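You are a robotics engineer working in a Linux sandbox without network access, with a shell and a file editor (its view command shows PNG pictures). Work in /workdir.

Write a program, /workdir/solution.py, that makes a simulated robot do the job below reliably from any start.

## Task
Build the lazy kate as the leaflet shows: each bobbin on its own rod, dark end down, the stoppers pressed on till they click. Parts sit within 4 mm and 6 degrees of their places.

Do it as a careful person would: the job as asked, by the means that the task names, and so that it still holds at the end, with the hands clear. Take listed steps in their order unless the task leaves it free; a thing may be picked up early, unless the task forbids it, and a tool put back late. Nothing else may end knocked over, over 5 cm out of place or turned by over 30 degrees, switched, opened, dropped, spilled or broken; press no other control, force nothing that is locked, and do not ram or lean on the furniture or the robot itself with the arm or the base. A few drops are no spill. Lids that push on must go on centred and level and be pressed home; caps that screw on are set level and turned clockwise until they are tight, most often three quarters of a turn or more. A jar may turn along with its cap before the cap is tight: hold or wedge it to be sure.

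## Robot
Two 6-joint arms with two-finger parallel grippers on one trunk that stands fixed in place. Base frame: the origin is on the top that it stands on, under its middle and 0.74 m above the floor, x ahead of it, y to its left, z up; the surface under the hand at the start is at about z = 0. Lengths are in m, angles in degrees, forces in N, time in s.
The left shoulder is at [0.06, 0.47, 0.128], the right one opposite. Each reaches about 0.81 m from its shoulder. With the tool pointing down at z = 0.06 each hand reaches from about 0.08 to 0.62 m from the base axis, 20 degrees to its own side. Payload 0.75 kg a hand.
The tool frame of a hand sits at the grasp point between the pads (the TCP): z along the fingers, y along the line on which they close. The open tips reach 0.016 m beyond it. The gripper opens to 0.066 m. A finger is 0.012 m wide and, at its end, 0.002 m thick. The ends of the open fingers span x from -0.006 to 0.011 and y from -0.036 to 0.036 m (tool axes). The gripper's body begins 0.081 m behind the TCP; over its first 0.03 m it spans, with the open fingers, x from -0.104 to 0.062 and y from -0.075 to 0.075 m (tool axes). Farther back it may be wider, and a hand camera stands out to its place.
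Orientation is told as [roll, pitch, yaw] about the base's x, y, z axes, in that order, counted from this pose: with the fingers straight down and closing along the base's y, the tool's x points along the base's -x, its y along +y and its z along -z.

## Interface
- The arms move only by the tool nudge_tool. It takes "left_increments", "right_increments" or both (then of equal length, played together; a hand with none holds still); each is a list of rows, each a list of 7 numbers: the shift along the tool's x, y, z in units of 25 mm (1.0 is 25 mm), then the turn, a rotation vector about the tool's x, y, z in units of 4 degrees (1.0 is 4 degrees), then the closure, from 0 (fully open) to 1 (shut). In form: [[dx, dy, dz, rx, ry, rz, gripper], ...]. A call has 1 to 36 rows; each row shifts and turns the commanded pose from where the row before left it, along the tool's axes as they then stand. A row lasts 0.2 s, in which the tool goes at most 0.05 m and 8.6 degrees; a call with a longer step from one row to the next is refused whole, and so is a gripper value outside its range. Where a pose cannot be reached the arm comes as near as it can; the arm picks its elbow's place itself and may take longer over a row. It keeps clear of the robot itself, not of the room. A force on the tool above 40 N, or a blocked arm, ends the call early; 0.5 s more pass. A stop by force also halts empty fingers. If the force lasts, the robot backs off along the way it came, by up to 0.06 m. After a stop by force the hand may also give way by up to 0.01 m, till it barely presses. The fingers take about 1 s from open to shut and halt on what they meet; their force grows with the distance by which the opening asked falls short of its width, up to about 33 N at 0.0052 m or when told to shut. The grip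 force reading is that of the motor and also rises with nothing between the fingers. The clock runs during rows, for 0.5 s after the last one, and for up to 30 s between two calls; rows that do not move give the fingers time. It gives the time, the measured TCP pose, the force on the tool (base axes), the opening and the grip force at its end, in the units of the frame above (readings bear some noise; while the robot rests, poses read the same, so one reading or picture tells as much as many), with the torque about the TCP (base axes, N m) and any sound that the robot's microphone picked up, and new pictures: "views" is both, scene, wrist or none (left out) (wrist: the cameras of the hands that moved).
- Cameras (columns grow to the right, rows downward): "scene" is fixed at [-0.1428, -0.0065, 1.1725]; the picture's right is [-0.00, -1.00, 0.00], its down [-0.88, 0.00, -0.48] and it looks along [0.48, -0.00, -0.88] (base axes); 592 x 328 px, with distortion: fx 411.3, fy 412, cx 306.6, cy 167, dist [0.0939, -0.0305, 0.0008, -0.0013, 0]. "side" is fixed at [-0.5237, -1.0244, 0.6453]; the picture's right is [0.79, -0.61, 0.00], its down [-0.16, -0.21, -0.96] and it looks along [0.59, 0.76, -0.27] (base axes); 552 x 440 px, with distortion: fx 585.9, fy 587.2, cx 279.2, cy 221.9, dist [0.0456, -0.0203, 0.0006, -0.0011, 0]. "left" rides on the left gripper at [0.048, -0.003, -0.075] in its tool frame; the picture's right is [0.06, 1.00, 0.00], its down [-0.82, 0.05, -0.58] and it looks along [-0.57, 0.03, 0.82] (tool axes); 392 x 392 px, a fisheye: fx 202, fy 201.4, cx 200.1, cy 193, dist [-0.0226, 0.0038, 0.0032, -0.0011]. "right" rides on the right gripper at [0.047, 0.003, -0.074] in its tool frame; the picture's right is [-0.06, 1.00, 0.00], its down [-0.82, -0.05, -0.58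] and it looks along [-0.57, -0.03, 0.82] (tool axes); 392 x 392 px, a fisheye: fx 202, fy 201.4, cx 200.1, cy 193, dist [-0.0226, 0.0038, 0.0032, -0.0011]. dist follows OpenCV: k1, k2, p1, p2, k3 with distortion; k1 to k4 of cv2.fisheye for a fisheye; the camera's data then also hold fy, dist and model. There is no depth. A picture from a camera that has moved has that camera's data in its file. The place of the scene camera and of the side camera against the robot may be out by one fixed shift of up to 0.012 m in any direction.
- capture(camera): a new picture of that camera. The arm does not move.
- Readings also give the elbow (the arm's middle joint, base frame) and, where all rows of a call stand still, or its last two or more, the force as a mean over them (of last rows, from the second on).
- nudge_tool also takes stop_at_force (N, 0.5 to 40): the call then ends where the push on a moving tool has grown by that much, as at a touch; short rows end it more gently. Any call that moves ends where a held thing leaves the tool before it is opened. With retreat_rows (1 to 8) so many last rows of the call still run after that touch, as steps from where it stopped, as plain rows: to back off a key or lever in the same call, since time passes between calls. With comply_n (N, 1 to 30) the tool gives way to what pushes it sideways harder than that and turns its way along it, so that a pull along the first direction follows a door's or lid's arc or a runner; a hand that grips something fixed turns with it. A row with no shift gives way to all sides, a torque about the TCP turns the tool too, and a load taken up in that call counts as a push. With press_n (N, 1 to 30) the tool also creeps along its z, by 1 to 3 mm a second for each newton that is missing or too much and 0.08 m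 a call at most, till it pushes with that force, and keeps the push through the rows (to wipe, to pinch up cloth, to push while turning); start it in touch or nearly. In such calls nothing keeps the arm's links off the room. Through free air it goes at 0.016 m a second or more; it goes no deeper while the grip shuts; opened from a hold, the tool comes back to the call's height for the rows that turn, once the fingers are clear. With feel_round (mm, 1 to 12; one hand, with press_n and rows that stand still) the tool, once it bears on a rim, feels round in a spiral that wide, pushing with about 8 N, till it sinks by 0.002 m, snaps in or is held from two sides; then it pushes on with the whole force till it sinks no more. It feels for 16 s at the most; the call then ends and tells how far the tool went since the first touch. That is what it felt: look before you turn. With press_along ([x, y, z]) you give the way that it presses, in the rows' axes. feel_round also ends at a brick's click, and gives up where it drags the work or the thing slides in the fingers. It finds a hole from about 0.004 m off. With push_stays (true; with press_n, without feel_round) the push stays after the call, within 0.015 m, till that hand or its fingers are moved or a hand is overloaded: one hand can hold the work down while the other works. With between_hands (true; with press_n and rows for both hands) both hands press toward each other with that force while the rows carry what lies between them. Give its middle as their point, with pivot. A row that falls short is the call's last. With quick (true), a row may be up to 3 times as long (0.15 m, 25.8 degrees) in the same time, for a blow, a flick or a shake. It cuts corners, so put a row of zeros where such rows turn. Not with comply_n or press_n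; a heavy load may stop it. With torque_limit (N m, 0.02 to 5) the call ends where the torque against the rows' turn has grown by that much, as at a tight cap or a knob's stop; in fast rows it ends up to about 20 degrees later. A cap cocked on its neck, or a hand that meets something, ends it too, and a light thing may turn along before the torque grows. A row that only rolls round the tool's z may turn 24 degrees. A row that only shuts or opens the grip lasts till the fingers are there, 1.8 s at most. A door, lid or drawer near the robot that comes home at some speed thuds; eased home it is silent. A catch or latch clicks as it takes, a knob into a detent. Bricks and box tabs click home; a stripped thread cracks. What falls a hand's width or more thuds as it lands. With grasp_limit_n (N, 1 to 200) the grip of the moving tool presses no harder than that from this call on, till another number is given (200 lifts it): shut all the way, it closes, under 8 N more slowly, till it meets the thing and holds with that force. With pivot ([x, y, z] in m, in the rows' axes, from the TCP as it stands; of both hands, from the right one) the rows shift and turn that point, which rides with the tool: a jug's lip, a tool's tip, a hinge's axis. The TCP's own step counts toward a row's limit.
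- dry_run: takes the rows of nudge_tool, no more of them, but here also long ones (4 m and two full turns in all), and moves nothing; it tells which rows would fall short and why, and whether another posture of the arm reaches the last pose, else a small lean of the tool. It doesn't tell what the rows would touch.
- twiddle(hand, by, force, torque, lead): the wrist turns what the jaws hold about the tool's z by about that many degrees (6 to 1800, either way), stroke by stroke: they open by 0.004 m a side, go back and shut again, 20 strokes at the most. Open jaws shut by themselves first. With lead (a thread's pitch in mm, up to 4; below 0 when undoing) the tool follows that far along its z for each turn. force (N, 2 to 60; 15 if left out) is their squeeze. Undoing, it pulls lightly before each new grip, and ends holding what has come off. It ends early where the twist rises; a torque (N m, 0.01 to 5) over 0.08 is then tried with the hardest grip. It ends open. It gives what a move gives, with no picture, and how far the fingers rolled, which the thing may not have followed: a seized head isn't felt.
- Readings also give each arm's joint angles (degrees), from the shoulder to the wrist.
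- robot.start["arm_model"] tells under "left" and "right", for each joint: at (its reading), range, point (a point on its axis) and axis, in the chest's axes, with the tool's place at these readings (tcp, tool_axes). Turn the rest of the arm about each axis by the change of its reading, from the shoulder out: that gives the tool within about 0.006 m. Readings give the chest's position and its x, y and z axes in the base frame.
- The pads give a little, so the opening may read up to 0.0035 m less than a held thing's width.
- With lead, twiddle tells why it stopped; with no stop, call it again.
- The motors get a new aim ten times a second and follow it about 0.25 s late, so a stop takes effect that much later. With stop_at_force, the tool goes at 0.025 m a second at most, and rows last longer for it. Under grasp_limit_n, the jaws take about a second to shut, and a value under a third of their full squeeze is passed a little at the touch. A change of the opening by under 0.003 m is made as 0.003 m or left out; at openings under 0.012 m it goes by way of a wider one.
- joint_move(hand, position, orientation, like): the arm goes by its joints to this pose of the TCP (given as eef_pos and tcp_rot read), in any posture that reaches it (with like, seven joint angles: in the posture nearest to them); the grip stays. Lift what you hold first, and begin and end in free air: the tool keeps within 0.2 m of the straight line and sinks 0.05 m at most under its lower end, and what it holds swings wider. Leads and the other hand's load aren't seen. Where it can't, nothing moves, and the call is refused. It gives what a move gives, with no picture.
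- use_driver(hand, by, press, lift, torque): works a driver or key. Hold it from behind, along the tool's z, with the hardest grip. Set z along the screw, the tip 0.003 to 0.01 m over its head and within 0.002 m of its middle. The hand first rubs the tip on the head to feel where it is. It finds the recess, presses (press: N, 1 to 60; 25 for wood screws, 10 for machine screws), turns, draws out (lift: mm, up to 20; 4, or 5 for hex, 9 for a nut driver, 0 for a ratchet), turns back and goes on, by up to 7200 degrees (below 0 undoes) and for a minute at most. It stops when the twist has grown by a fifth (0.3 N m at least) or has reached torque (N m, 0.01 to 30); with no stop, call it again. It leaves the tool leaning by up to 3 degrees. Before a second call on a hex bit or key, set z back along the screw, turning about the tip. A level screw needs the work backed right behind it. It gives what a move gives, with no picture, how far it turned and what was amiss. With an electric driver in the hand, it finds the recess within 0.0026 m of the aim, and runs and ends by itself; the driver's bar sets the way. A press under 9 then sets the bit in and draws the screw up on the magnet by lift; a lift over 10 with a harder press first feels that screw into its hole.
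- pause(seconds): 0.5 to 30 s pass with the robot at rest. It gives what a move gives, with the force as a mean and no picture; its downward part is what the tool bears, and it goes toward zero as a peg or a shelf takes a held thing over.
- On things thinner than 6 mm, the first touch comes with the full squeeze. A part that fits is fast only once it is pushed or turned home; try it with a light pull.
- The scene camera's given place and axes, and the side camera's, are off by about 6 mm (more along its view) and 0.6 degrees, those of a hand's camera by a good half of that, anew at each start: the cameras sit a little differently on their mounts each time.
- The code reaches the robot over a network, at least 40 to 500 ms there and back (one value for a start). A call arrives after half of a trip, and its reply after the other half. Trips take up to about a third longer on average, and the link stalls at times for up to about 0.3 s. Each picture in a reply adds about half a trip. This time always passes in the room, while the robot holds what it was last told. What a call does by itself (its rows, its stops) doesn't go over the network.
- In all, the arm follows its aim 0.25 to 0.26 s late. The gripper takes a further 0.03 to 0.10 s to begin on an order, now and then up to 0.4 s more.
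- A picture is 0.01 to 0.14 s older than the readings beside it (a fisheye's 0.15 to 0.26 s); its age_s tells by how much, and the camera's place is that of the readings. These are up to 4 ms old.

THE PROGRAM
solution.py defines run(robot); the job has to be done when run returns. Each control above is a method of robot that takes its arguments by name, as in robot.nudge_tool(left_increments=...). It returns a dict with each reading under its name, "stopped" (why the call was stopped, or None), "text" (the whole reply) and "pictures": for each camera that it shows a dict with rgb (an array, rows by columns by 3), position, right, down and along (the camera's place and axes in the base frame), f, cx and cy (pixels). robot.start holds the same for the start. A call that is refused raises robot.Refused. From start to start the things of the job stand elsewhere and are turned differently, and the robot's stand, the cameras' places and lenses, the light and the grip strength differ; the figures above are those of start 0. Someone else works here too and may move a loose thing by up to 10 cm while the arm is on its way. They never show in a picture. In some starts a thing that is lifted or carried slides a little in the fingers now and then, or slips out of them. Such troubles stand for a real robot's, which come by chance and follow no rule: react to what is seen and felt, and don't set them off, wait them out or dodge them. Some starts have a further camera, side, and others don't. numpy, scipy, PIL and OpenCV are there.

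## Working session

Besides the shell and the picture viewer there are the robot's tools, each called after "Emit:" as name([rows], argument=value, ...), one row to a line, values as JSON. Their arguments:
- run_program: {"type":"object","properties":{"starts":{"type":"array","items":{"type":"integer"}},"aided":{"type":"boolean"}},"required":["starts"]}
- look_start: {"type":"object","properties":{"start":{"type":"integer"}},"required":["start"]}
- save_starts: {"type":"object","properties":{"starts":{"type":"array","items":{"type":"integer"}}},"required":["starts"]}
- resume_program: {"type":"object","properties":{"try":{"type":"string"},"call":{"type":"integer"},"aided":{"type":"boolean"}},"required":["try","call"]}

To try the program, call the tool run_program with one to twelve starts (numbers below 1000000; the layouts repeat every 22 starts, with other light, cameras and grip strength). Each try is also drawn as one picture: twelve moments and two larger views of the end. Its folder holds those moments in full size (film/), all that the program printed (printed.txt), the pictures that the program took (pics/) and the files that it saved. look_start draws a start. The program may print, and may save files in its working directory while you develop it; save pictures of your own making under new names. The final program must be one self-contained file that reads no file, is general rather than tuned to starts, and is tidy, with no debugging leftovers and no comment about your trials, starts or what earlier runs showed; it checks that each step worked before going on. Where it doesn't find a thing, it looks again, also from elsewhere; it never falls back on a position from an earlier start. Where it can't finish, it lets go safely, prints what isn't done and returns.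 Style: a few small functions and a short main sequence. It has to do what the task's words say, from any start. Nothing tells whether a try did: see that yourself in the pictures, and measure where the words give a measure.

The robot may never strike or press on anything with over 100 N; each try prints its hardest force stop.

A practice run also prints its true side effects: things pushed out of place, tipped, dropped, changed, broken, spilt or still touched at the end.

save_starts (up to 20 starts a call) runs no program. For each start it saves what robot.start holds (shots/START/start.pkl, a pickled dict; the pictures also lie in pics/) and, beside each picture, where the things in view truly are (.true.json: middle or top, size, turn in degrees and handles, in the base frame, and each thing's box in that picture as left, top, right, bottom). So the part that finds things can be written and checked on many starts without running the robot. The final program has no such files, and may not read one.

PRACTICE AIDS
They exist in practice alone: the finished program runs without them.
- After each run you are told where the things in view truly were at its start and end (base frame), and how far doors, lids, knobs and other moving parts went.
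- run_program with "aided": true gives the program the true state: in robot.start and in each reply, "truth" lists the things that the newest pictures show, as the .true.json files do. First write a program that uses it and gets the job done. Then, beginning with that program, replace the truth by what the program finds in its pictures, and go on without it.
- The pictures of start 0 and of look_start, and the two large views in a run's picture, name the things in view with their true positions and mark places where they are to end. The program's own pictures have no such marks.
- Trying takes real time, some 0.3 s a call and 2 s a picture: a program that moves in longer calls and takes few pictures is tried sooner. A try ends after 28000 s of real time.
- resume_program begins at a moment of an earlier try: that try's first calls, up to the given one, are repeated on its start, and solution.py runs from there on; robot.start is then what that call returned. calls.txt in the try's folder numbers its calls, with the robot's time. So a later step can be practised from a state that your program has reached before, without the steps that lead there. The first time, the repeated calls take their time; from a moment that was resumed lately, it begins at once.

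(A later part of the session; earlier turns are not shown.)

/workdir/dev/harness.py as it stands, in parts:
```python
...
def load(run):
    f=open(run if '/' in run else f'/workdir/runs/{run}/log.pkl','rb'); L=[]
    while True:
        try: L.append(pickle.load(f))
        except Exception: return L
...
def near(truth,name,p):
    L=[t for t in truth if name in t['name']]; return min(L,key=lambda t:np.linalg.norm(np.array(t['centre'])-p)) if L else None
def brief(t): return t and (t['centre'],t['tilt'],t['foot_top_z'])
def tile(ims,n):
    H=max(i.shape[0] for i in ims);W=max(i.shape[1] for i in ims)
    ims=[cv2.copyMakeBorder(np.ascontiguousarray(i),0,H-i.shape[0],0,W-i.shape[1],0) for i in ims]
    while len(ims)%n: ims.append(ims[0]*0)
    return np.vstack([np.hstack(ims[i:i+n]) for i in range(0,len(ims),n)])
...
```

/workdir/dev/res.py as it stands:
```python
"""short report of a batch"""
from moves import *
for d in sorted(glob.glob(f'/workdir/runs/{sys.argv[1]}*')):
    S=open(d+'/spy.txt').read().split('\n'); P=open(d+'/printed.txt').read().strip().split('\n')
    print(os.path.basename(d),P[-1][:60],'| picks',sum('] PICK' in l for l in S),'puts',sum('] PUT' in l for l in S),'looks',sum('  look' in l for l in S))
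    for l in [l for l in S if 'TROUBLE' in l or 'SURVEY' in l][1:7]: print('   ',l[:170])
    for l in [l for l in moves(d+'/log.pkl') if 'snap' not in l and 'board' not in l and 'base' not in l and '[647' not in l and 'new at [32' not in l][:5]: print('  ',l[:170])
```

Emit:
run_program(starts=[0,1,2,3,4,8,9,10,11,12,16,20], aided=true)

```text
start 0: the program ran to its end; ended at 1331 s after 566 calls; force stops 0; side effects: none; picture: runs/019_start0/film.png
truly, at the start (base frame, m): steel rod middle [0.365, 0.205, 0.088], turned -90.0 degrees; felt brake pad middle [0.275, 0.19, 0.021], turned -90.0 degrees; spinning bobbin middle [0.391, -0.256, 0.059], turned 178.0 degrees; steel rod middle [0.365, 0.26, 0.088], turned -90.0 degrees; felt brake pad middle [0.275, 0.258, 0.021], turned -90.0 degrees; spinning bobbin middle [0.233, -0.207, 0.059], turned 131.0 degrees; steel rod middle [0.365, 0.315, 0.088], turned -90.0 degrees; felt brake pad middle [0.275, 0.326, 0.021], turned -90.0 degrees; spinning bobbin middle [0.433, -0.123, 0.059], turned -177.0 degrees; wooden stopper middle [0.103, 0.077, 0.013], turned -178.0 degrees; wooden stopper middle [0.238, -0.106, 0.022], turned -93.0 degrees; wooden stopper middle [0.17, 0.029, 0.013], turned 54.0 degrees; napkin basket middle [0.32, -0.61, 0.025], turned -90.0 degrees; yellow t-shirt middle [0.324, 0.684, 0.039], its own corners (two of the hem, then the upper outer ends) [[0.265, 0.678, 0.006], [0.306, 0.683, 0.005], [0.361, 0.586, 0.005], [0.278, 0.76, 0.005]], the middle of its top edge [0.417, 0.677, 0.005], 20% lying open; shirt basket middle [0.32, 0.682, 0.025], turned -90.0 degrees; button coverer lever middle [0.723, 0.64, 0.346], turned to -0.0 degrees (shut 0.0, open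 75.0)
truly, at the end (base frame, m): steel rod middle [0.325, -0.065, 0.092], turned -171.0 degrees; felt brake pad middle [0.326, -0.065, 0.043], turned -100.0 degrees; spinning bobbin middle [0.326, 0.104, 0.097], turned 14.0 degrees; steel rod middle [0.325, 0.02, 0.092], turned 166.0 degrees; felt brake pad middle [0.325, 0.021, 0.043], turned -122.0 degrees; spinning bobbin middle [0.325, 0.02, 0.097], turned -155.0 degrees; steel rod middle [0.325, 0.105, 0.092], turned 174.0 degrees; felt brake pad middle [0.326, 0.105, 0.043], turned 33.0 degrees; spinning bobbin middle [0.325, -0.064, 0.097], turned 105.0 degrees; wooden stopper middle [0.325, 0.105, 0.168], turned 103.0 degrees; wooden stopper middle [0.325, 0.02, 0.168], turned -104.0 degrees; wooden stopper middle [0.325, -0.065, 0.168], turned 33.0 degrees; napkin basket middle [0.32, -0.61, 0.025], turned -90.0 degrees; yellow t-shirt middle [0.324, 0.684, 0.039], its own corners (two of the hem, then the upper outer ends) [[0.265, 0.678, 0.006], [0.306, 0.683, 0.005], [0.361, 0.586, 0.005], [0.278, 0.76, 0.005]], the middle of its top edge [0.417, 0.677, 0.005], 20% lying open; shirt basket middle [0.32, 0.682, 0.025], turned -90.0 degrees; lazy kate board middle [0.325, 0.02, 0.016], turned -90.0 degrees
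truly, parts that move: button coverer lever turns from 0 (shut) to 75 (open) degrees: -0 at the start, -0 to -0 on the way, -0 at the end; label printer lid turns from 0 (shut) to 100 (open) degrees: -0 at the start, -0 to -0 on the way, -0 at the end
The lazy kate is built.

start 1: the program ran to its end; ended at 1285 s after 569 calls; force stops 0; side effects: none; picture: runs/019_start1/film.png
truly, at the start (base frame, m): steel rod middle [0.365, 0.255, 0.088], turned -90.0 degrees; felt brake pad middle [0.275, 0.24, 0.021], turned -90.0 degrees; spinning bobbin middle [0.336, -0.258, 0.059], turned 51.0 degrees; steel rod middle [0.365, 0.31, 0.088], turned -90.0 degrees; felt brake pad middle [0.275, 0.308, 0.021], turned -90.0 degrees; spinning bobbin middle [0.223, -0.082, 0.059], turned 11.0 degrees; steel rod middle [0.365, 0.365, 0.088], turned -90.0 degrees; felt brake pad middle [0.275, 0.376, 0.021], turned -90.0 degrees; spinning bobbin middle [0.421, -0.085, 0.059], turned 88.0 degrees; wooden stopper middle [0.134, 0.159, 0.013], turned 68.0 degrees; wooden stopper middle [0.146, 0.035, 0.013], turned -14.0 degrees; wooden stopper middle [0.3, -0.106, 0.022], turned 107.0 degrees; napkin basket middle [0.32, -0.56, 0.025], turned -90.0 degrees; yellow t-shirt middle [0.324, 0.734, 0.039], its own corners (two of the hem, then the upper outer ends) [[0.265, 0.728, 0.006], [0.306, 0.733, 0.005], [0.361, 0.636, 0.005], [0.278, 0.81, 0.005]], the middle of its top edge [0.417, 0.727, 0.005], 20% lying open; shirt basket middle [0.32, 0.732, 0.025], turned -90.0 degrees; snap tube middle [0.77, 0.515, 0.326], turned -153.0 degrees
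truly, at the end (base frame, m): steel rod middle [0.325, -0.015, 0.092], turned 179.0 degrees; felt brake pad middle [0.324, -0.015, 0.043], turned 23.0 degrees; spinning bobbin middle [0.324, 0.155, 0.097], turned 169.0 degrees; steel rod middle [0.325, 0.07, 0.092], turned -132.0 degrees; felt brake pad middle [0.325, 0.069, 0.043], turned -114.0 degrees; spinning bobbin middle [0.326, 0.07, 0.097], turned 63.0 degrees; steel rod middle [0.325, 0.156, 0.092], turned 140.0 degrees; felt brake pad middle [0.326, 0.155, 0.043], turned 32.0 degrees; spinning bobbin middle [0.325, -0.015, 0.097], turned 99.0 degrees; wooden stopper middle [0.325, -0.015, 0.168], turned 40.0 degrees; wooden stopper middle [0.325, 0.07, 0.168], turned -51.0 degrees; wooden stopper middle [0.325, 0.156, 0.168], turned 25.0 degrees; napkin basket middle [0.32, -0.56, 0.025], turned -90.0 degrees; lazy kate board middle [0.325, 0.07, 0.016], turned -90.0 degrees; lazy kate base middle [0.325, 0.07, 0.024], turned -90.0 degrees; yellow t-shirt middle [0.324, 0.734, 0.039], its own corners (two of the hem, then the upper outer ends) [[0.265, 0.728, 0.006], [0.306, 0.733, 0.005], [0.361, 0.636, 0.005], [0.278, 0.81, 0.005]], the middle of its top edge [0.417, 0.727, 0.005], 20% lying open
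truly, parts that move: label printer lid turns from 0 (shut) to 100 (open) degrees: -0 at the start, -0 to -0 on the way, -0 at the end
Trying again, as things are not as they were by the stopper.
The lazy kate is built.

start 2: the program ran to its end; ended at 1422 s after 673 calls; force stops 0; side effects: none; picture: runs/019_start2/film.png
truly, at the start (base frame, m): steel rod middle [0.365, 0.255, 0.088], turned -90.0 degrees; felt brake pad middle [0.275, 0.24, 0.021], turned -90.0 degrees; spinning bobbin middle [0.392, -0.246, 0.059], turned -54.0 degrees; steel rod middle [0.365, 0.31, 0.088], turned -90.0 degrees; felt brake pad middle [0.275, 0.308, 0.021], turned -90.0 degrees; spinning bobbin middle [0.144, -0.186, 0.05], turned -140.0 degrees; steel rod middle [0.365, 0.365, 0.088], turned -90.0 degrees; felt brake pad middle [0.275, 0.376, 0.021], turned -90.0 degrees; spinning bobbin middle [0.469, -0.071, 0.054], turned 142.0 degrees; wooden stopper middle [0.137, 0.118, 0.013], turned 120.0 degrees; wooden stopper middle [0.184, -0.074, 0.013], turned 88.0 degrees; wooden stopper middle [0.103, 0.04, 0.013], turned 2.0 degrees; napkin basket middle [0.32, -0.56, 0.025], turned -90.0 degrees; leaflet middle [0.521, 0.065, 0.473], turned -89.0 degrees; lazy kate base middle [0.325, 0.07, 0.024], turned -90.0 degrees; lazy kate board middle [0.325, 0.07, 0.016], turned -90.0 degrees
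truly, at the end (base frame, m): steel rod middle [0.326, -0.014, 0.092], turned 165.0 degrees; felt brake pad middle [0.325, 0.071, 0.043], turned -80.0 degrees; spinning bobbin middle [0.325, 0.155, 0.097], turned -16.0 degrees; steel rod middle [0.325, 0.071, 0.092], turned 179.0 degrees; felt brake pad middle [0.326, 0.156, 0.043], turned -103.0 degrees; spinning bobbin middle [0.326, 0.071, 0.097], turned -60.0 degrees; steel rod middle [0.325, 0.156, 0.092], turned -51.0 degrees; felt brake pad middle [0.325, -0.014, 0.043], turned 32.0 degrees; spinning bobbin middle [0.326, -0.014, 0.097], turned -94.0 degrees; wooden stopper middle [0.326, -0.014, 0.168], turned 101.0 degrees; wooden stopper middle [0.325, 0.156, 0.168], turned 85.0 degrees; wooden stopper middle [0.325, 0.071, 0.168], turned 33.0 degrees; napkin basket middle [0.32, -0.56, 0.025], turned -90.0 degrees; lazy kate board middle [0.325, 0.071, 0.016], turned -90.0 degrees; lazy kate base middle [0.325, 0.071, 0.024], turned -90.0 degrees; yellow t-shirt middle [0.324, 0.734, 0.039], its own corners (two of the hem, then the upper outer ends) [[0.265, 0.728, 0.006], [0.306, 0.733, 0.005], [0.361, 0.636, 0.005], [0.278, 0.81, 0.005]], the middle of its top edge [0.417, 0.727, 0.005], 20% lying open
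truly, parts that move: label printer lid turns from 0 (shut) to 100 (open) degrees: -0 at the start, -0 to -0 on the way, -0 at the end
Trying again, as the teal bobbin is not in its seat.
The lazy kate is built.

start 3: the program ran to its end; ended at 1370 s after 586 calls; force stops 0; side effects: none; picture: runs/019_start3/film.png
truly, at the start (base frame, m): steel rod middle [0.365, 0.255, 0.088], turned -90.0 degrees; felt brake pad middle [0.275, 0.24, 0.021], turned -90.0 degrees; spinning bobbin middle [0.345, -0.196, 0.059], turned 149.0 degrees; steel rod middle [0.365, 0.31, 0.088], turned -90.0 degrees; felt brake pad middle [0.275, 0.308, 0.021], turned -90.0 degrees; spinning bobbin middle [0.224, -0.117, 0.059], turned 61.0 degrees; steel rod middle [0.365, 0.365, 0.088], turned -90.0 degrees; felt brake pad middle [0.275, 0.376, 0.021], turned -90.0 degrees; spinning bobbin middle [0.467, 0.07, 0.055], turned 8.0 degrees; wooden stopper middle [0.178, 0.138, 0.013], turned 151.0 degrees; wooden stopper middle [0.219, 0.045, 0.022], turned 94.0 degrees; wooden stopper middle [0.217, -0.031, 0.022], turned -153.0 degrees; napkin basket middle [0.32, -0.56, 0.025], turned -90.0 degrees; leaflet middle [0.522, 0.083, 0.473], turned -92.0 degrees; lazy kate base middle [0.325, 0.07, 0.024], turned -90.0 degrees; lazy kate board middle [0.325, 0.07, 0.016], turned -90.0 degrees
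truly, at the end (base frame, m): steel rod middle [0.325, -0.015, 0.092], turned 180.0 degrees; felt brake pad middle [0.325, -0.015, 0.043], turned 13.0 degrees; spinning bobbin middle [0.325, 0.156, 0.097], turned 131.0 degrees; steel rod middle [0.325, 0.07, 0.092], turned -133.0 degrees; felt brake pad middle [0.325, 0.07, 0.043], turned -101.0 degrees; spinning bobbin middle [0.325, 0.07, 0.097], turned 136.0 degrees; steel rod middle [0.325, 0.155, 0.092], turned -60.0 degrees; felt brake pad middle [0.325, 0.155, 0.043], turned -77.0 degrees; spinning bobbin middle [0.325, -0.014, 0.097], turned -84.0 degrees; wooden stopper middle [0.325, 0.07, 0.168], turned 150.0 degrees; wooden stopper middle [0.325, 0.155, 0.168], turned 90.0 degrees; wooden stopper middle [0.325, -0.015, 0.168], turned -140.0 degrees; napkin basket middle [0.32, -0.56, 0.025], turned -90.0 degrees; yellow t-shirt middle [0.324, 0.734, 0.039], its own corners (two of the hem, then the upper outer ends) [[0.265, 0.728, 0.006], [0.306, 0.733, 0.005], [0.361, 0.636, 0.005], [0.278, 0.81, 0.005]], the middle of its top edge [0.417, 0.727, 0.005], 20% lying open; lazy kate board middle [0.325, 0.07, 0.016], turned -90.0 degrees; lazy kate base middle [0.325, 0.07, 0.024], turned -90.0 degrees
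truly, parts that move: label printer lid turns from 0 (shut) to 100 (open) degrees: -0 at the start, -0 to -0 on the way, -0 at the end
Trying again, as things are not as they were by the teal bobbin.
Trying again, as things are not as they were by the orange bobbin.
Trying again, as the left orange bobbin is not seen in its place.
The lazy kate is built.

start 4: the program ran to its end; ended at 1468 s after 641 calls; force stops 3, the hardest at 42 N; side effects: none; picture: runs/019_start4/film.png
truly, at the start (base frame, m): steel rod middle [0.365, 0.255, 0.088], turned -90.0 degrees; felt brake pad middle [0.275, 0.24, 0.021], turned -90.0 degrees; spinning bobbin middle [0.321, -0.258, 0.059], turned -91.0 degrees; steel rod middle [0.365, 0.31, 0.088], turned -90.0 degrees; felt brake pad middle [0.275, 0.308, 0.021], turned -90.0 degrees; spinning bobbin middle [0.141, -0.155, 0.05], turned -164.0 degrees; steel rod middle [0.365, 0.365, 0.088], turned -90.0 degrees; felt brake pad middle [0.275, 0.376, 0.021], turned -90.0 degrees; spinning bobbin middle [0.411, -0.131, 0.059], turned -172.0 degrees; wooden stopper middle [0.162, 0.148, 0.013], turned -19.0 degrees; wooden stopper middle [0.214, -0.05, 0.022], turned 59.0 degrees; wooden stopper middle [0.135, -0.068, 0.013], turned -111.0 degrees; napkin basket middle [0.32, -0.56, 0.025], turned -90.0 degrees; lazy kate board middle [0.325, 0.07, 0.016], turned -90.0 degrees; lazy kate base middle [0.325, 0.07, 0.024], turned -90.0 degrees; yellow t-shirt middle [0.324, 0.734, 0.039], its own corners (two of the hem, then the upper outer ends) [[0.265, 0.728, 0.006], [0.306, 0.733, 0.005], [0.361, 0.636, 0.005], [0.278, 0.81, 0.005]], the middle of its top edge [0.417, 0.727, 0.005], 20%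 lying open
truly, at the end (base frame, m): steel rod middle [0.325, -0.015, 0.092], turned -141.0 degrees; felt brake pad middle [0.325, -0.015, 0.043], turned -91.0 degrees; spinning bobbin middle [0.325, 0.154, 0.097], turned -122.0 degrees; steel rod middle [0.325, 0.07, 0.092], turned -131.0 degrees; felt brake pad middle [0.325, 0.07, 0.043], turned -103.0 degrees; spinning bobbin middle [0.326, 0.069, 0.097], turned -68.0 degrees; steel rod middle [0.325, 0.155, 0.092], turned 159.0 degrees; felt brake pad middle [0.326, 0.155, 0.043], turned 32.0 degrees; spinning bobbin middle [0.324, -0.015, 0.097], turned -129.0 degrees; wooden stopper middle [0.325, -0.015, 0.168], turned -40.0 degrees; wooden stopper middle [0.325, 0.07, 0.168], turned 59.0 degrees; wooden stopper middle [0.325, 0.155, 0.168], turned 32.0 degrees; napkin basket middle [0.32, -0.56, 0.025], turned -90.0 degrees; lazy kate board middle [0.325, 0.07, 0.016], turned -90.0 degrees; lazy kate base middle [0.325, 0.07, 0.024], turned -90.0 degrees; yellow t-shirt middle [0.324, 0.734, 0.039], its own corners (two of the hem, then the upper outer ends) [[0.265, 0.728, 0.006], [0.306, 0.733, 0.005], [0.361, 0.636, 0.005], [0.278, 0.81, 0.005]], the middle of its top edge [0.417, 0.727, 0.005], 20% lying open
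Trying again, as the left arm was stopped: stopped in row 17 (left hand): the force on the tool passed its limit at 40 N (the readings are from after the stop); the commanded pose is now the measured one.
Trying again, as the left arm was stopped: stopped in row 16 (left hand): the force on the tool passed its limit at 42 N (the readings are from after the stop); the commanded pose is now the measured one.
Trying again, as the left arm was stopped: stopped in row 16 (left hand): the force on the tool passed its limit at 40 N (the readings are from after the stop); the commanded pose is now the measured one.
Trying again, as things are not as they were by the stopper.
The lazy kate is built.

start 8: the program ran to its end; ended at 1625 s after 685 calls; force stops 0; side effects: none; picture: runs/019_start8/film.png
truly, at the start (base frame, m): steel rod middle [0.365, 0.255, 0.088], turned -90.0 degrees; felt brake pad middle [0.275, 0.24, 0.021], turned -90.0 degrees; spinning bobbin middle [0.37, -0.253, 0.059], turned -74.0 degrees; steel rod middle [0.365, 0.31, 0.088], turned -90.0 degrees; felt brake pad middle [0.275, 0.308, 0.021], turned -90.0 degrees; spinning bobbin middle [0.283, -0.122, 0.059], turned 2.0 degrees; steel rod middle [0.365, 0.365, 0.088], turned -90.0 degrees; felt brake pad middle [0.275, 0.376, 0.021], turned -90.0 degrees; spinning bobbin middle [0.425, -0.003, 0.059], turned -43.0 degrees; wooden stopper middle [0.23, 0.138, 0.022], turned 96.0 degrees; wooden stopper middle [0.142, 0.088, 0.013], turned -171.0 degrees; wooden stopper middle [0.22, -0.024, 0.022], turned -104.0 degrees; napkin basket middle [0.32, -0.56, 0.025], turned -90.0 degrees; yellow t-shirt middle [0.324, 0.734, 0.039], its own corners (two of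 the hem, then the upper outer ends) [[0.265, 0.728, 0.006], [0.306, 0.733, 0.005], [0.361, 0.636, 0.005], [0.278, 0.81, 0.005]], the middle of its top edge [0.417, 0.727, 0.005], 20% lying open; shirt basket middle [0.32, 0.732, 0.025], turned -90.0 degrees; lazy kate board middle [0.325, 0.07, 0.016], turned -90.0 degrees
truly, at the end (base frame, m): steel rod middle [0.325, -0.015, 0.092], turned 179.0 degrees; felt brake pad middle [0.325, -0.015, 0.043], turned -100.0 degrees; spinning bobbin middle [0.326, 0.155, 0.097], turned 97.0 degrees; steel rod middle [0.325, 0.07, 0.092], turned 177.0 degrees; felt brake pad middle [0.326, 0.071, 0.043], turned -103.0 degrees; spinning bobbin middle [0.325, 0.07, 0.097], turned 24.0 degrees; steel rod middle [0.325, 0.155, 0.092], turned -127.0 degrees; felt brake pad middle [0.325, 0.155, 0.043], turned -79.0 degrees; spinning bobbin middle [0.325, -0.016, 0.097], turned -107.0 degrees; wooden stopper middle [0.325, 0.155, 0.168], turned 57.0 degrees; wooden stopper middle [0.325, 0.07, 0.168], turned 164.0 degrees; wooden stopper middle [0.325, -0.015, 0.168], turned -87.0 degrees; napkin basket middle [0.32, -0.56, 0.025], turned -90.0 degrees; lazy kate base middle [0.325, 0.07, 0.024], turned -90.0 degrees; lazy kate board middle [0.325, 0.07, 0.016], turned -90.0 degrees; leaflet middle [0.526, 0.069, 0.473], turned -91.0 degrees
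truly, parts that move: label printer lid turns from 0 (shut) to 100 (open) degrees: -0 at the start, -0 to -0 on the way, -0 at the end
The lazy kate is built.

start 9: the program ran to its end; ended at 1566 s after 637 calls; force stops 0; side effects: none; picture: runs/019_start9/film.png
truly, at the start (base frame, m): steel rod middle [0.365, 0.255, 0.088], turned -90.0 degrees; felt brake pad middle [0.275, 0.24, 0.021], turned -90.0 degrees; spinning bobbin middle [0.374, -0.232, 0.059], turned 14.0 degrees; steel rod middle [0.365, 0.31, 0.088], turned -90.0 degrees; felt brake pad middle [0.275, 0.308, 0.021], turned -90.0 degrees; spinning bobbin middle [0.262, -0.144, 0.059], turned 144.0 degrees; steel rod middle [0.365, 0.365, 0.088], turned -90.0 degrees; felt brake pad middle [0.275, 0.376, 0.021], turned -90.0 degrees; spinning bobbin middle [0.469, -0.006, 0.057], turned 4.0 degrees; wooden stopper middle [0.168, 0.119, 0.013], turned 117.0 degrees; wooden stopper middle [0.159, -0.031, 0.013], turned 54.0 degrees; wooden stopper middle [0.329, -0.106, 0.022], turned -101.0 degrees; napkin basket middle [0.32, -0.56, 0.025], turned -90.0 degrees; leaflet middle [0.523, 0.089, 0.473], turned -91.0 degrees; lazy kate base middle [0.325, 0.07, 0.024], turned -90.0 degrees; lazy kate board middle [0.325, 0.07, 0.016], turned -90.0 degrees
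truly, at the end (base frame, m): steel rod middle [0.325, -0.015, 0.092], turned -143.0 degrees; felt brake pad middle [0.325, -0.015, 0.043], turned -90.0 degrees; spinning bobbin middle [0.326, 0.154, 0.097], turned 1.0 degrees; steel rod middle [0.325, 0.07, 0.092], turned 177.0 degrees; felt brake pad middle [0.326, 0.07, 0.043], turned -101.0 degrees; spinning bobbin middle [0.325, 0.071, 0.097], turned -155.0 degrees; steel rod middle [0.326, 0.155, 0.092], turned 165.0 degrees; felt brake pad middle [0.326, 0.154, 0.043], turned 34.0 degrees; spinning bobbin middle [0.324, -0.014, 0.097], turned -42.0 degrees; wooden stopper middle [0.325, -0.015, 0.168], turned 93.0 degrees; wooden stopper middle [0.325, 0.07, 0.168], turned 74.0 degrees; wooden stopper middle [0.326, 0.155, 0.168], turned -136.0 degrees; napkin basket middle [0.32, -0.56, 0.025], turned -90.0 degrees; lazy kate board middle [0.325, 0.07, 0.016], turned -90.0 degrees; lazy kate base middle [0.325, 0.07, 0.024], turned -90.0 degrees; yellow t-shirt middle [0.324, 0.734, 0.039], its own corners (two of the hem, then the upper outer ends) [[0.265, 0.728, 0.006], [0.306, 0.733, 0.005], [0.361, 0.636, 0.005], [0.278, 0.81, 0.005]], the middle of its top edge [0.417, 0.727, 0.005], 20% lying open
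truly, parts that move: label printer lid turns from 0 (shut) to 100 (open) degrees: -0 at the start, -0 to -0 on the way, -0 at the end
The lazy kate is built.

start 10: the program ran to its end; ended at 1374 s after 627 calls; force stops 0; side effects: none; picture: runs/019_start10/film.png
truly, at the start (base frame, m): steel rod middle [0.365, 0.255, 0.088], turned -90.0 degrees; felt brake pad middle [0.275, 0.24, 0.021], turned -90.0 degrees; spinning bobbin middle [0.383, -0.299, 0.054], turned 124.0 degrees; steel rod middle [0.365, 0.31, 0.088], turned -90.0 degrees; felt brake pad middle [0.275, 0.308, 0.021], turned -90.0 degrees; spinning bobbin middle [0.229, -0.13, 0.059], turned 70.0 degrees; steel rod middle [0.365, 0.365, 0.088], turned -90.0 degrees; felt brake pad middle [0.275, 0.376, 0.021], turned -90.0 degrees; spinning bobbin middle [0.471, -0.012, 0.054], turned 8.0 degrees; wooden stopper middle [0.151, 0.136, 0.012], turned -156.0 degrees; wooden stopper middle [0.118, 0.048, 0.013], turned -155.0 degrees; wooden stopper middle [0.245, -0.049, 0.022], turned -81.0 degrees; napkin basket middle [0.32, -0.56, 0.025], turned -90.0 degrees; leaflet middle [0.519, 0.062, 0.473], turned -89.0 degrees; lazy kate base middle [0.325, 0.07, 0.024], turned -90.0 degrees; lazy kate board middle [0.325, 0.07, 0.016], turned -90.0 degrees
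truly, at the end (base frame, m): steel rod middle [0.325, -0.015, 0.092], turned 178.0 degrees; felt brake pad middle [0.326, -0.015, 0.043], turned -103.0 degrees; spinning bobbin middle [0.326, 0.155, 0.097], turned 40.0 degrees; steel rod middle [0.325, 0.07, 0.092], turned 177.0 degrees; felt brake pad middle [0.326, 0.07, 0.043], turned -103.0 degrees; spinning bobbin middle [0.325, 0.071, 0.097], turned 121.0 degrees; steel rod middle [0.325, 0.155, 0.092], turned -43.0 degrees; felt brake pad middle [0.326, 0.155, 0.043], turned 32.0 degrees; spinning bobbin middle [0.326, -0.015, 0.097], turned -59.0 degrees; wooden stopper middle [0.325, 0.155, 0.168], turned -21.0 degrees; wooden stopper middle [0.325, 0.07, 0.168], turned 155.0 degrees; wooden stopper middle [0.325, -0.015, 0.168], turned -102.0 degrees; napkin basket middle [0.32, -0.56, 0.025], turned -90.0 degrees; lazy kate board middle [0.325, 0.07, 0.016], turned -90.0 degrees; lazy kate base middle [0.325, 0.07, 0.024], turned -90.0 degrees; yellow t-shirt middle [0.324, 0.734, 0.039], its own corners (two of the hem, then the upper outer ends) [[0.265, 0.728, 0.006], [0.306, 0.733, 0.005], [0.361, 0.636, 0.005], [0.278, 0.81, 0.005]], the middle of its top edge [0.417, 0.727, 0.005], 20% lying open
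Trying again, as things are not as they were by the stopper.
Trying again, as things are not as they were by the stopper.
The lazy kate is built.

start 11: the program ran to its end; ended at 1173 s after 533 calls; force stops 0; side effects: none; picture: runs/019_start11/film.png
truly, at the start (base frame, m): steel rod middle [0.365, 0.255, 0.088], turned -90.0 degrees; felt brake pad middle [0.275, 0.24, 0.021], turned -90.0 degrees; spinning bobbin middle [0.344, -0.34, 0.05], turned -116.0 degrees; steel rod middle [0.365, 0.31, 0.088], turned -90.0 degrees; felt brake pad middle [0.275, 0.308, 0.021], turned -90.0 degrees; spinning bobbin middle [0.118, -0.161, 0.05], turned 17.0 degrees; steel rod middle [0.365, 0.365, 0.088], turned -90.0 degrees; felt brake pad middle [0.275, 0.376, 0.021], turned -90.0 degrees; spinning bobbin middle [0.463, -0.056, 0.055], turned 136.0 degrees; wooden stopper middle [0.158, 0.141, 0.013], turned -169.0 degrees; wooden stopper middle [0.144, -0.046, 0.013], turned 142.0 degrees; wooden stopper middle [0.155, 0.054, 0.013], turned 2.0 degrees; napkin basket middle [0.32, -0.56, 0.025], turned -90.0 degrees; leaflet middle [0.519, 0.065, 0.473], turned -91.0 degrees; lazy kate base middle [0.325, 0.07, 0.024], turned -90.0 degrees; lazy kate board middle [0.325, 0.07, 0.016], turned -90.0 degrees
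truly, at the end (base frame, m): steel rod middle [0.325, -0.015, 0.092], turned -140.0 degrees; felt brake pad middle [0.326, -0.015, 0.043], turned -74.0 degrees; spinning bobbin middle [0.325, 0.154, 0.097], turned 33.0 degrees; steel rod middle [0.325, 0.07, 0.092], turned -132.0 degrees; felt brake pad middle [0.326, 0.071, 0.043], turned -102.0 degrees; spinning bobbin middle [0.325, 0.07, 0.097], turned 120.0 degrees; steel rod middle [0.325, 0.155, 0.092], turned -42.0 degrees; felt brake pad middle [0.326, 0.156, 0.043], turned 33.0 degrees; spinning bobbin middle [0.325, -0.015, 0.097], turned 123.0 degrees; wooden stopper middle [0.325, 0.07, 0.168], turned 170.0 degrees; wooden stopper middle [0.325, 0.155, 0.168], turned -178.0 degrees; wooden stopper middle [0.325, -0.015, 0.168], turned -17.0 degrees; napkin basket middle [0.32, -0.56, 0.025], turned -90.0 degrees; lazy kate board middle [0.325, 0.07, 0.016], turned -90.0 degrees; lazy kate base middle [0.325, 0.07, 0.024], turned -90.0 degrees; yellow t-shirt middle [0.324, 0.734, 0.039], its own corners (two of the hem, then the upper outer ends) [[0.265, 0.728, 0.006], [0.306, 0.733, 0.005], [0.361, 0.636, 0.005], [0.278, 0.81, 0.005]], the middle of its top edge [0.417, 0.727, 0.005], 20% lying open
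truly, parts that move: label printer lid turns from 0 (shut) to 100 (open) degrees: -0 at the start, -0 to -0 on the way, -0 at the end
The lazy kate is built.

start 12: the program ran to its end; ended at 1160 s after 536 calls; force stops 0; side effects: none; picture: runs/019_start12/film.png
truly, at the start (base frame, m): steel rod middle [0.365, 0.255, 0.088], turned -90.0 degrees; felt brake pad middle [0.275, 0.24, 0.021], turned -90.0 degrees; spinning bobbin middle [0.447, -0.295, 0.054], turned -140.0 degrees; steel rod middle [0.365, 0.31, 0.088], turned -90.0 degrees; felt brake pad middle [0.275, 0.308, 0.021], turned -90.0 degrees; spinning bobbin middle [0.234, -0.132, 0.059], turned 1.0 degrees; steel rod middle [0.365, 0.365, 0.088], turned -90.0 degrees; felt brake pad middle [0.275, 0.376, 0.021], turned -90.0 degrees; spinning bobbin middle [0.401, -0.151, 0.059], turned -171.0 degrees; wooden stopper middle [0.14, 0.141, 0.013], turned 84.0 degrees; wooden stopper middle [0.152, 0.028, 0.013], turned -80.0 degrees; wooden stopper middle [0.249, 0.086, 0.022], turned -161.0 degrees; napkin basket middle [0.32, -0.56, 0.025], turned -90.0 degrees; leaflet middle [0.529, 0.08, 0.473], turned -90.0 degrees; lazy kate base middle [0.325, 0.07, 0.024], turned -90.0 degrees; lazy kate board middle [0.325, 0.07, 0.016], turned -90.0 degrees
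truly, at the end (base frame, m): steel rod middle [0.325, -0.015, 0.092], turned -140.0 degrees; felt brake pad middle [0.325, 0.07, 0.043], turned -58.0 degrees; spinning bobbin middle [0.324, 0.154, 0.097], turned 37.0 degrees; steel rod middle [0.325, 0.07, 0.092], turned -134.0 degrees; felt brake pad middle [0.326, 0.154, 0.043], turned -102.0 degrees; spinning bobbin middle [0.324, 0.07, 0.097], turned 60.0 degrees; steel rod middle [0.325, 0.155, 0.092], turned -44.0 degrees; felt brake pad middle [0.325, -0.015, 0.043], turned 12.0 degrees; spinning bobbin middle [0.324, -0.015, 0.097], turned -153.0 degrees; wooden stopper middle [0.325, -0.015, 0.168], turned 66.0 degrees; wooden stopper middle [0.325, 0.07, 0.168], turned -102.0 degrees; wooden stopper middle [0.325, 0.155, 0.168], turned 179.0 degrees; napkin basket middle [0.32, -0.56, 0.025], turned -90.0 degrees; lazy kate board middle [0.325, 0.07, 0.016], turned -90.0 degrees; lazy kate base middle [0.325, 0.07, 0.024], turned -90.0 degrees; yellow t-shirt middle [0.324, 0.734, 0.039], its own corners (two of the hem, then the upper outer ends) [[0.265, 0.728, 0.006], [0.306, 0.733, 0.005], [0.361, 0.636, 0.005], [0.278, 0.81, 0.005]], the middle of its top edge [0.417, 0.727, 0.005], 20% lying open
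truly, parts that move: ball winder spindle turns from 0 (shut) to 360 (open) degrees: 0 at the start, 0 to 0 on the way, 0 at the end
The lazy kate is built.

start 16: the program ran to its end; ended at 1374 s after 634 calls; force stops 0; side effects: none; picture: runs/019_start16/film.png
truly, at the start (base frame, m): steel rod middle [0.365, 0.205, 0.088], turned -90.0 degrees; felt brake pad middle [0.275, 0.19, 0.021], turned -90.0 degrees; spinning bobbin middle [0.371, -0.347, 0.05], turned 138.0 degrees; steel rod middle [0.365, 0.26, 0.088], turned -90.0 degrees; felt brake pad middle [0.275, 0.258, 0.021], turned -90.0 degrees; spinning bobbin middle [0.228, -0.237, 0.059], turned 30.0 degrees; steel rod middle [0.365, 0.315, 0.088], turned -90.0 degrees; felt brake pad middle [0.275, 0.326, 0.021], turned -90.0 degrees; spinning bobbin middle [0.47, 0.075, 0.054], turned 128.0 degrees; wooden stopper middle [0.149, 0.083, 0.013], turned 155.0 degrees; wooden stopper middle [0.136, -0.08, 0.013], turned 135.0 degrees; wooden stopper middle [0.158, -0.023, 0.013], turned 90.0 degrees; lazy kate base middle [0.325, 0.02, 0.024], turned -90.0 degrees; lazy kate board middle [0.325, 0.02, 0.016], turned -90.0 degrees; leaflet middle [0.519, 0.02, 0.473], turned -89.0 degrees; yellow t-shirt middle [0.324, 0.684, 0.039], its own corners (two of the hem, then the upper outer ends) [[0.265, 0.677, 0.006], [0.306, 0.683, 0.005], [0.362, 0.586, 0.005], [0.278, 0.76, 0.005]], the middle of its top edge [0.417, 0.677, 0.005], 20% lying open
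truly, at the end (base frame, m): steel rod middle [0.325, -0.065, 0.092], turned -138.0 degrees; felt brake pad middle [0.325, 0.105, 0.043], turned -167.0 degrees; spinning bobbin middle [0.324, 0.104, 0.097], turned -135.0 degrees; steel rod middle [0.325, 0.02, 0.092], turned -178.0 degrees; felt brake pad middle [0.325, 0.02, 0.043], turned -84.0 degrees; spinning bobbin middle [0.325, 0.02, 0.097], turned -67.0 degrees; steel rod middle [0.325, 0.105, 0.092], turned -133.0 degrees; felt brake pad middle [0.324, -0.065, 0.043], turned 11.0 degrees; spinning bobbin middle [0.324, -0.065, 0.097], turned 7.0 degrees; wooden stopper middle [0.325, -0.065, 0.168], turned 129.0 degrees; wooden stopper middle [0.325, 0.02, 0.168], turned 173.0 degrees; wooden stopper middle [0.18, -0.263, 0.012], turned 43.0 degrees; napkin basket middle [0.32, -0.61, 0.025], turned -90.0 degrees; yellow t-shirt middle [0.324, 0.684, 0.039], its own corners (two of the hem, then the upper outer ends) [[0.265, 0.677, 0.006], [0.306, 0.683, 0.005], [0.362, 0.586, 0.005], [0.278, 0.76, 0.005]], the middle of its top edge [0.417, 0.677, 0.005], 20% lying open; shirt basket middle [0.32, 0.682, 0.025], turned -90.0 degrees; lazy kate board middle [0.325, 0.02, 0.016], turned -90.0 degrees
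truly, parts that move: label printer lid turns from 0 (shut) to 100 (open) degrees: -0 at the start, -0 to -0 on the way, -0 at the end
Trying again, as things are not as they were by the stopper.
Trying again, as things are not as they were by the stopper.
Trying again, as things are not as they were by the stopper.
Trying again, as things are not as they were by the stopper.
Trying again, as things are not as they were by the stopper.
Trying again, as things are not as they were by the stopper.
Not done: the left stopper.

start 20: the program ran to its end; ended at 1465 s after 638 calls; force stops 0; side effects: none; picture: runs/019_start20/film.png
truly, at the start (base frame, m): steel rod middle [0.365, 0.255, 0.088], turned -90.0 degrees; felt brake pad middle [0.275, 0.24, 0.021], turned -90.0 degrees; spinning bobbin middle [0.452, -0.178, 0.058], turned 86.0 degrees; steel rod middle [0.365, 0.31, 0.088], turned -90.0 degrees; felt brake pad middle [0.275, 0.308, 0.021], turned -90.0 degrees; spinning bobbin middle [0.144, -0.172, 0.026], turned -77.0 degrees; steel rod middle [0.365, 0.365, 0.088], turned -90.0 degrees; felt brake pad middle [0.275, 0.376, 0.021], turned -90.0 degrees; spinning bobbin middle [0.436, 0.063, 0.059], turned -29.0 degrees; wooden stopper middle [0.177, 0.157, 0.013], turned -3.0 degrees; wooden stopper middle [0.148, -0.007, 0.013], turned -154.0 degrees; wooden stopper middle [0.347, -0.153, 0.022], turned 171.0 degrees; napkin basket middle [0.32, -0.56, 0.025], turned -90.0 degrees; leaflet middle [0.526, 0.093, 0.473], turned -90.0 degrees; lazy kate base middle [0.325, 0.07, 0.024], turned -90.0 degrees; lazy kate board middle [0.325, 0.07, 0.016], turned -90.0 degrees
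truly, at the end (base frame, m): steel rod middle [0.325, -0.015, 0.092], turned -140.0 degrees; felt brake pad middle [0.325, 0.07, 0.043], turned 32.0 degrees; spinning bobbin middle [0.324, 0.155, 0.097], turned -46.0 degrees; steel rod middle [0.325, 0.07, 0.092], turned -131.0 degrees; felt brake pad middle [0.325, 0.156, 0.043], turned 8.0 degrees; spinning bobbin middle [0.324, 0.071, 0.097], turned 37.0 degrees; steel rod middle [0.325, 0.155, 0.092], turned -42.0 degrees; felt brake pad middle [0.326, -0.015, 0.043], turned 32.0 degrees; spinning bobbin middle [0.325, -0.016, 0.097], turned 11.0 degrees; wooden stopper middle [0.325, -0.015, 0.168], turned -6.0 degrees; wooden stopper middle [0.325, 0.07, 0.168], turned 171.0 degrees; wooden stopper middle [0.325, 0.155, 0.168], turned 118.0 degrees; napkin basket middle [0.32, -0.56, 0.025], turned -90.0 degrees; lazy kate board middle [0.325, 0.07, 0.016], turned -90.0 degrees; lazy kate base middle [0.325, 0.07, 0.024], turned -90.0 degrees; yellow t-shirt middle [0.324, 0.734, 0.039], its own corners (two of the hem, then the upper outer ends) [[0.265, 0.728, 0.006], [0.306, 0.733, 0.005], [0.361, 0.636, 0.005], [0.278, 0.81, 0.005]], the middle of its top edge [0.417, 0.727, 0.005], 20% lying open
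The lazy kate is built.
```

```bash
cd /workdir; cp kate.py kate_019.py
cd dev; python3 res.py 019 | cut -c1-150
```

```text
019_start0 The lazy kate is built. | picks 14 puts 2 looks 174
019_start1 The lazy kate is built. | picks 14 puts 1 looks 176
    [498 1110s] TROUBLE in pick things are not as they were by the stopper
    [502 1118s] SURVEY
019_start10 The lazy kate is built. | picks 16 puts 2 looks 189
    [515 1126s] TROUBLE in pick things are not as they were by the stopper
    [519 1134s] SURVEY
    [527 1155s] TROUBLE in pick things are not as they were by the stopper
    [531 1162s] SURVEY
019_start11 The lazy kate is built. | picks 13 puts 1 looks 166
019_start12 The lazy kate is built. | picks 13 puts 1 looks 168
019_start16 Not done: the left stopper. | picks 20 puts 3 looks 193
    [533 1127s] TROUBLE in pick things are not as they were by the stopper
    [537 1135s] SURVEY
    [544 1158s] TROUBLE in pick things are not as they were by the stopper
    [548 1165s] SURVEY
    [556 1185s] TROUBLE in pick things are not as they were by the stopper
    [560 1192s] SURVEY
     605 t1298 stopper new at [ 180. -263.   12.] hand 97 mm away
019_start2 The lazy kate is built. | picks 14 puts 1 looks 209
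    [403 861s] TROUBLE in insert the teal bobbin is not in its seat
    [405 866s] SURVEY
     402 t860 bobbin new at [ 378. -147.   35.] hand 171 mm away
019_start20 The lazy kate is built. | picks 14 puts 2 looks 197
019_start3 The lazy kate is built. | picks 16 puts 2 looks 178
    [20 68s] TROUBLE in pick things are not as they were by the teal bobbin
    [22 73s] SURVEY
    [349 841s] TROUBLE in pick things are not as they were by the orange bobbin
    [351 845s] SURVEY
    [567 1315s] TROUBLE in inspect the left orange bobbin is not seen in its place
    [569 1319s] SURVEY
019_start4 The lazy kate is built. | picks 17 puts 1 looks 193
    [517 1159s] TROUBLE in pick the left arm was stopped: stopped in row 17 (left hand): the force on the tool passed its limit at 40 N (the readings 
    [521 1167s] SURVEY
    [536 1204s] TROUBLE in pick the left arm was stopped: stopped in row 16 (left hand): the force on the tool passed its limit at 42 N (the readings 
    [540 1211s] SURVEY
    [557 1254s] TROUBLE in pick the left arm was stopped: stopped in row 16 (left hand): the force on the tool passed its limit at 40 N (the readings 
    [561 1261s] SURVEY
     516 STOP stopped in row 17 (left hand): the force on the tool passed its limit at 40 N (the reading
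     535 STOP stopped in row 16 (left hand): the force on the tool passed its limit at 42 N (the reading
     556 STOP stopped in row 16 (left hand): the force on the tool passed its limit at 40 N (the reading
019_start8 The lazy kate is built. | picks 14 puts 2 looks 216
019_start9 The lazy kate is built. | picks 14 puts 2 looks 201
```

```bash
cd /workdir; cat > dev/sp.sh <<'E'
#!/bin/bash
# sp.sh RUN FROM TO : spy lines of calls FROM..TO
awk -v a=$2 -v b=$3 '{n=substr($1,2)+0; if(n>=a&&n<=b)print}' /workdir/runs/$1/spy.txt | grep -v stock | sed 's/felt pad/pad/g; s/  */ /g; s/; rod l[^@]*@/ @/' | cut -c1-${4:-130}
E
chmod +x dev/sp.sh; dev/sp.sh 019_start4 505 517;dev/sp.sh 019_start4 524 536; dev/sp.sh 019_start4 545 580; echo; dev/sp.sh 019_start2 366 403
```

```text
[505 1133s] push 6.0 F [ 2.8 -4.4 5.7]
[506 1134s] push 10.0 F [ 0.4 -0.7 10.4]
[508 1138s] PRESSED
[509 1138s] PICK stopper left [127. -64. 12.] grip 40 az -110 tilt 40 least 1
[511 1147s] look l 91 0.71 d 1 stopper l0.6/0 e[-8.1 2.7 -0.8] 
[511 1147s] judge 0.97 shows 0.41 0.77
[513 1150s] look l 92 0.43 d 18 stopper l0.7/0 e[-11. 3.4 -0.6] 
[515 1154s] look l 80 0.31 d 17 stopper l0.7/0 e[-11.4 3.5 -0.6] 
[517 1159s] TROUBLE in pick the left arm was stopped: stopped in row 17 (left hand): the force on the tool passed its limit at 40 
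[524 1176s] look lr 1081 0.71 d 2 2 
[525 1176s] found stopper l0.7/0 e[-11.4 3.5 -0.6]
[526 1176s] PICK stopper left [124. -64. 12.] grip 40 az -120 tilt 39 least 1
[528 1187s] look l 106 0.77 d 1 stopper l1.1/0 e[-8.4 3. -0.4] 
[528 1187s] judge 0.97 shows 0.41 0.77
[530 1190s] look l 98 0.46 d 10 stopper l0.6/0 e[-9. 3.1 -0.3] 
[532 1194s] look l 88 0.34 d 16 stopper l0.6/0 e[-9.1 3. -0.3] 
[534 1199s] look l 86 0.34 d 1 stopper l0.6/0 e[-9.7 3.4 -0.3] 
[536 1204s] TROUBLE in pick the left arm was stopped: stopped in row 16 (left hand): the force on the tool passed its limit at 42 
[545 1221s] PICK stopper left [125. -65. 13.] grip 40 az -110 tilt 39 least 1
[547 1232s] look l 95 0.76 d 2 stopper l1.0/0 e[-9.3 1.9 0.1] 
[547 1232s] judge 1.03 shows 0.47 0.77
[549 1235s] look l 99 0.34 d 21 stopper l0.6/0 e[-9.6 2.2 0.3] 
[551 1239s] look l 82 0.29 d 5 stopper l0.6/0 e[-9.8 2.1 0.3] 
[553 1244s] look l 81 0.31 d 2 stopper l0.6/0 e[-13.1 4.2 0.4] 
[555 1249s] look l 82 0.35 d 3 stopper l0.6/0 e[-13.7 5.7 0.4] 
[557 1254s] TROUBLE in pick the left arm was stopped: stopped in row 16 (left hand): the force on the tool passed its limit at 40 
[561 1261s] SURVEY
[564 1271s] look lr 1068 0.69 d 3 0 
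[565 1271s] found stopper l0.6/0 e[-13.7 5.7 0.4]
[566 1271s] PICK stopper left [122. -64. 13.] grip 30 az -110 tilt 29 least 1
[569 1283s] look l 93 0.45 d 11 stopper l0.4/0 e[-9.3 5.4 0.5] 
[569 1283s] judge 0.04 shows 0.32 0.61
[569 1283s] TROUBLE in pick things are not as they were by the stopper
[573 1291s] SURVEY
[576 1300s] look lr 1057 0.71 d 3 0 
[579 1306s] look l 889 0.70 d 2 

[366 800s] look lr 1730 0.61 d 0 1 teal bobbin l0.4/56 e[ 5.4 -6.3 -8.2] @[1.1 0.9 6.7] F[0.5 0.2 0.9]
[369 806s] look lr 1742 0.61 d 0 1 teal bobbin l0.8/57 e[ 5.1 -7.1 -8.4] @[ 0.3 -1.2 1.4] F[ 4.3 3.9 -0.7]
[372 812s] look lr 1729 0.59 d 0 1 teal bobbin l1.9/56 e[ 4.7 -7.8 -5.3] @[-1.5 0.2 8.6] F[ 0.5 -0.1 1.8]
[375 817s] look lr 1742 0.59 d 0 1 teal bobbin l2.9/57 e[ 5.2 -7.9 -4.3] @[-0.2 0.6 -3.3] F[1.2 0.7 1.6]
[378 823s] look lr 1742 0.61 d 0 0 teal bobbin l0.5/60 e[ 5.5 -8.3 -1.9] @[ 3.2 -6.4 -30.2] F[ 0.4 -1.2 5.1]
[381 828s] look lr 1652 0.53 d 0 3 teal bobbin l4.5/93 e[ 6.9 -7.7 -25. ] @[ 2.2 4.4 -54.6] F[1.6 1.3 9. ]
[384 833s] look lr 1549 0.44 d 0 3 teal bobbin l1.0/64 e[ 8.1 -1.7 -49.2] @[ 3.2 0.7 -80.2] F[-0.5 -2. 9.7]
[387 838s] look lr 1505 0.44 d 0 5 teal bobbin l3.1/49 e[ 4.4 9. -53.7] @[ 3.5 5.1 -95.3] F[ 0.6 -6.2 16.1]
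[390 843s] look lr 1475 0.42 d 0 2 teal bobbin l1.9/51 e[ 2.7 4.4 -50.5] @[ 5.9 -1.4 -101.7] F[ 0.8 -4.5 13.2]
[393 847s] look lr 1466 0.43 d 0 4 teal bobbin l4.1/50 e[ 7.3 3.5 -51.8] @[ 10. 1.5 -104.7] F[-0.3 -5.3 14.2]
[396 851s] look lr 1454 0.43 d 0 3 teal bobbin l2.4/52 e[ 5.2 -0.6 -53.3] @[ 6.1 -4.5 -107.7] F[-1.8 -6.8 13.4]
[399 855s] look lr 1426 0.44 d 0 5 teal bobbin l2.0/52 e[ 8.9 -4. -52.6] @[ 10. -8.9 -107.4] F[ -3.3 -13.1 14.5]
[403 861s] look lr 1735 0.59 d 0 2 teal bobbin l1.7/0 e[ -0.5 -78.9 0.6] 
[403 861s] judge -0.00 shows 0.01 0.44
[403 861s] TROUBLE in insert the teal bobbin is not in its seat
```

```bash
cd /workdir; dev/sp.sh 019_start2 335 363; cat > dev/lk.py <<'E'
import sys,cv2; from harness import tile
ims=[]
for a in sys.argv[3:]:
    run,ns=a.split(':')
    for n in ns.split(','):
        im=cv2.imread(f'/workdir/runs/{run}/looks/{int(n):04d}.jpg'); w=im.shape[0]
        ims+=[cv2.resize(im[:,i:i+w],(int(sys.argv[2]),)*2,interpolation=cv2.INTER_AREA) for i in range(0,im.shape[1],w)]
cv2.imwrite('/workdir/v/a.jpg',tile(ims,int(sys.argv[1])))
E
cd dev; python3 lk.py 3 400 019_start4:511,513,515
```

```text
[337 712s] look lr 1706 0.65 d 0 0 grey bobbin l0.9/0 e[ 4. -4.4 0.9] 
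[337 712s] judge 0.81 shows 0.56 0.95
[337 712s] SEATED ([0.326, 0.071, 0.097], 0, [0.047, 0.147]) False
[338 712s] PICK teal bobbin right [474. -74. 55.] grip 45 az 5 tilt 36 least 1
[341 729s] look r 488 0.65 d 1 teal bobbin l10.6/11 e[ 3.9 -2.7 0.3] 
[341 729s] judge 0.62 shows 0.34 0.18
[343 732s] look r 420 0.64 d 1 teal bobbin l10.5/11 e[ 4. -3.1 0.2] 
[345 735s] look r 227 0.57 d 0 teal bobbin l11.2/11 e[ 3.8 -2.8 0.2] 
[348 740s] look r 306 0.53 d 15 teal bobbin l11.4/59 e[ 5.5 -3.2 -3.1] 
[348 740s] width 0.0428
[348 740s] INSERT the right teal bobbin
[351 767s] way 0 az 100
[354 776s] look lr 1702 0.60 d 2 3 teal bobbin l2.8/53 e[ 4.7 -4.9 -10.6] @[ 2.3 -5.2 19.3] F[-0.2 -0.8 1.2]
[357 782s] look lr 1732 0.60 d 1 2 teal bobbin l0.2/56 e[ 4.9 -6. -10.8] @[-0. -3.1 8.1] F[4.8 4.3 0.5]
[360 788s] look lr 1717 0.61 d 1 1 teal bobbin l1.6/55 e[ 5.1 -6.2 -9.1] @[-0.5 3.3 7.8] F[0.5 1.5 1.1]
[363 794s] look lr 1749 0.60 d 0 1 teal bobbin l1.6/58 e[ 5.5 -7.5 -8. ] @[-0. -2.2 4.9] F[3.8 4. 0.8]
```

View /workdir/v/a.jpg

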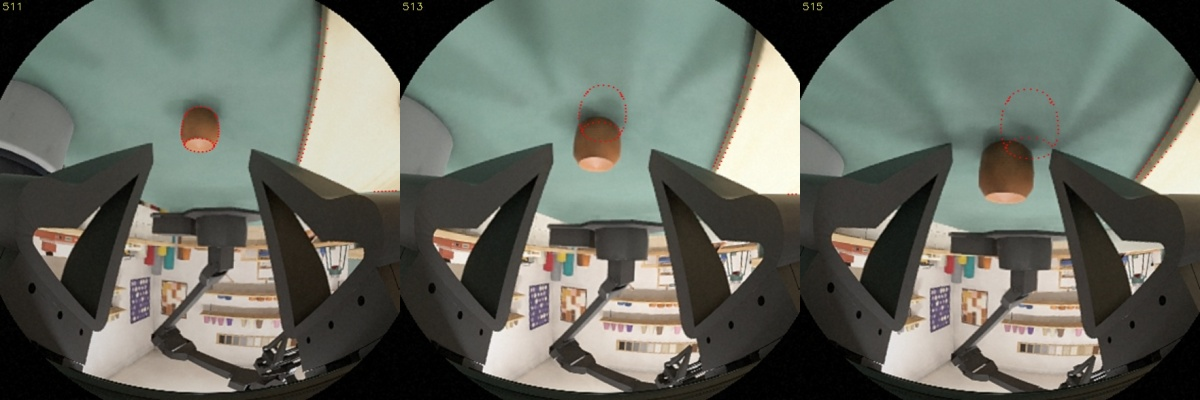

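```bash
cd /workdir/dev; python3 lk.py 3 400 019_start2:341,345,348,354; python3 - <<'E'
from harness import *
L=load('019_start2')
for n in range(344,350):
    nm,k,r=L[n]; t=near(r.get('truth',[]),'bobbin',np.array([.47,-.07,.08]))
    print(n,len(k.get('right_increments',[])),np.array(r['right_eef_pos'])*1e3,r['right_wrist_force'],r['right_grip_width'],r.get('heard'),brief(t))
E
```

```text
344 6 [468.1 -78.2  56.9] [-3.5, -4.3, 0.6] 0.066 None ([0.469, -0.071, 0.054], 11, [-0.002, 0.111])
345 1 [468.2 -78.1  57. ] [-2.0, -4.1, 1.7] 0.066 None ([0.469, -0.071, 0.054], 11, [-0.002, 0.111])
346 1 [469.9 -76.   57.8] [-0.2, 1.1, 1.6] 0.0445 None ([0.47, -0.069, 0.055], 12, [-0.002, 0.112])
347 11 [457.5 -73.9  76.9] [-4.1, 0.9, -11.7] 0.0444 None ([0.456, -0.068, 0.073], 32, [0.01, 0.136])
348 1 [456.8 -69.4  91.1] [-5.3, 0.8, -6.7] 0.0428 None ([0.45, -0.064, 0.089], 59, [0.029, 0.148])
349 36 [354.8 -84.2 238.4] [0.9, 1.0, -2.9] 0.0428 None ([0.392, -0.246, 0.059], 0, [0.009, 0.109])
```

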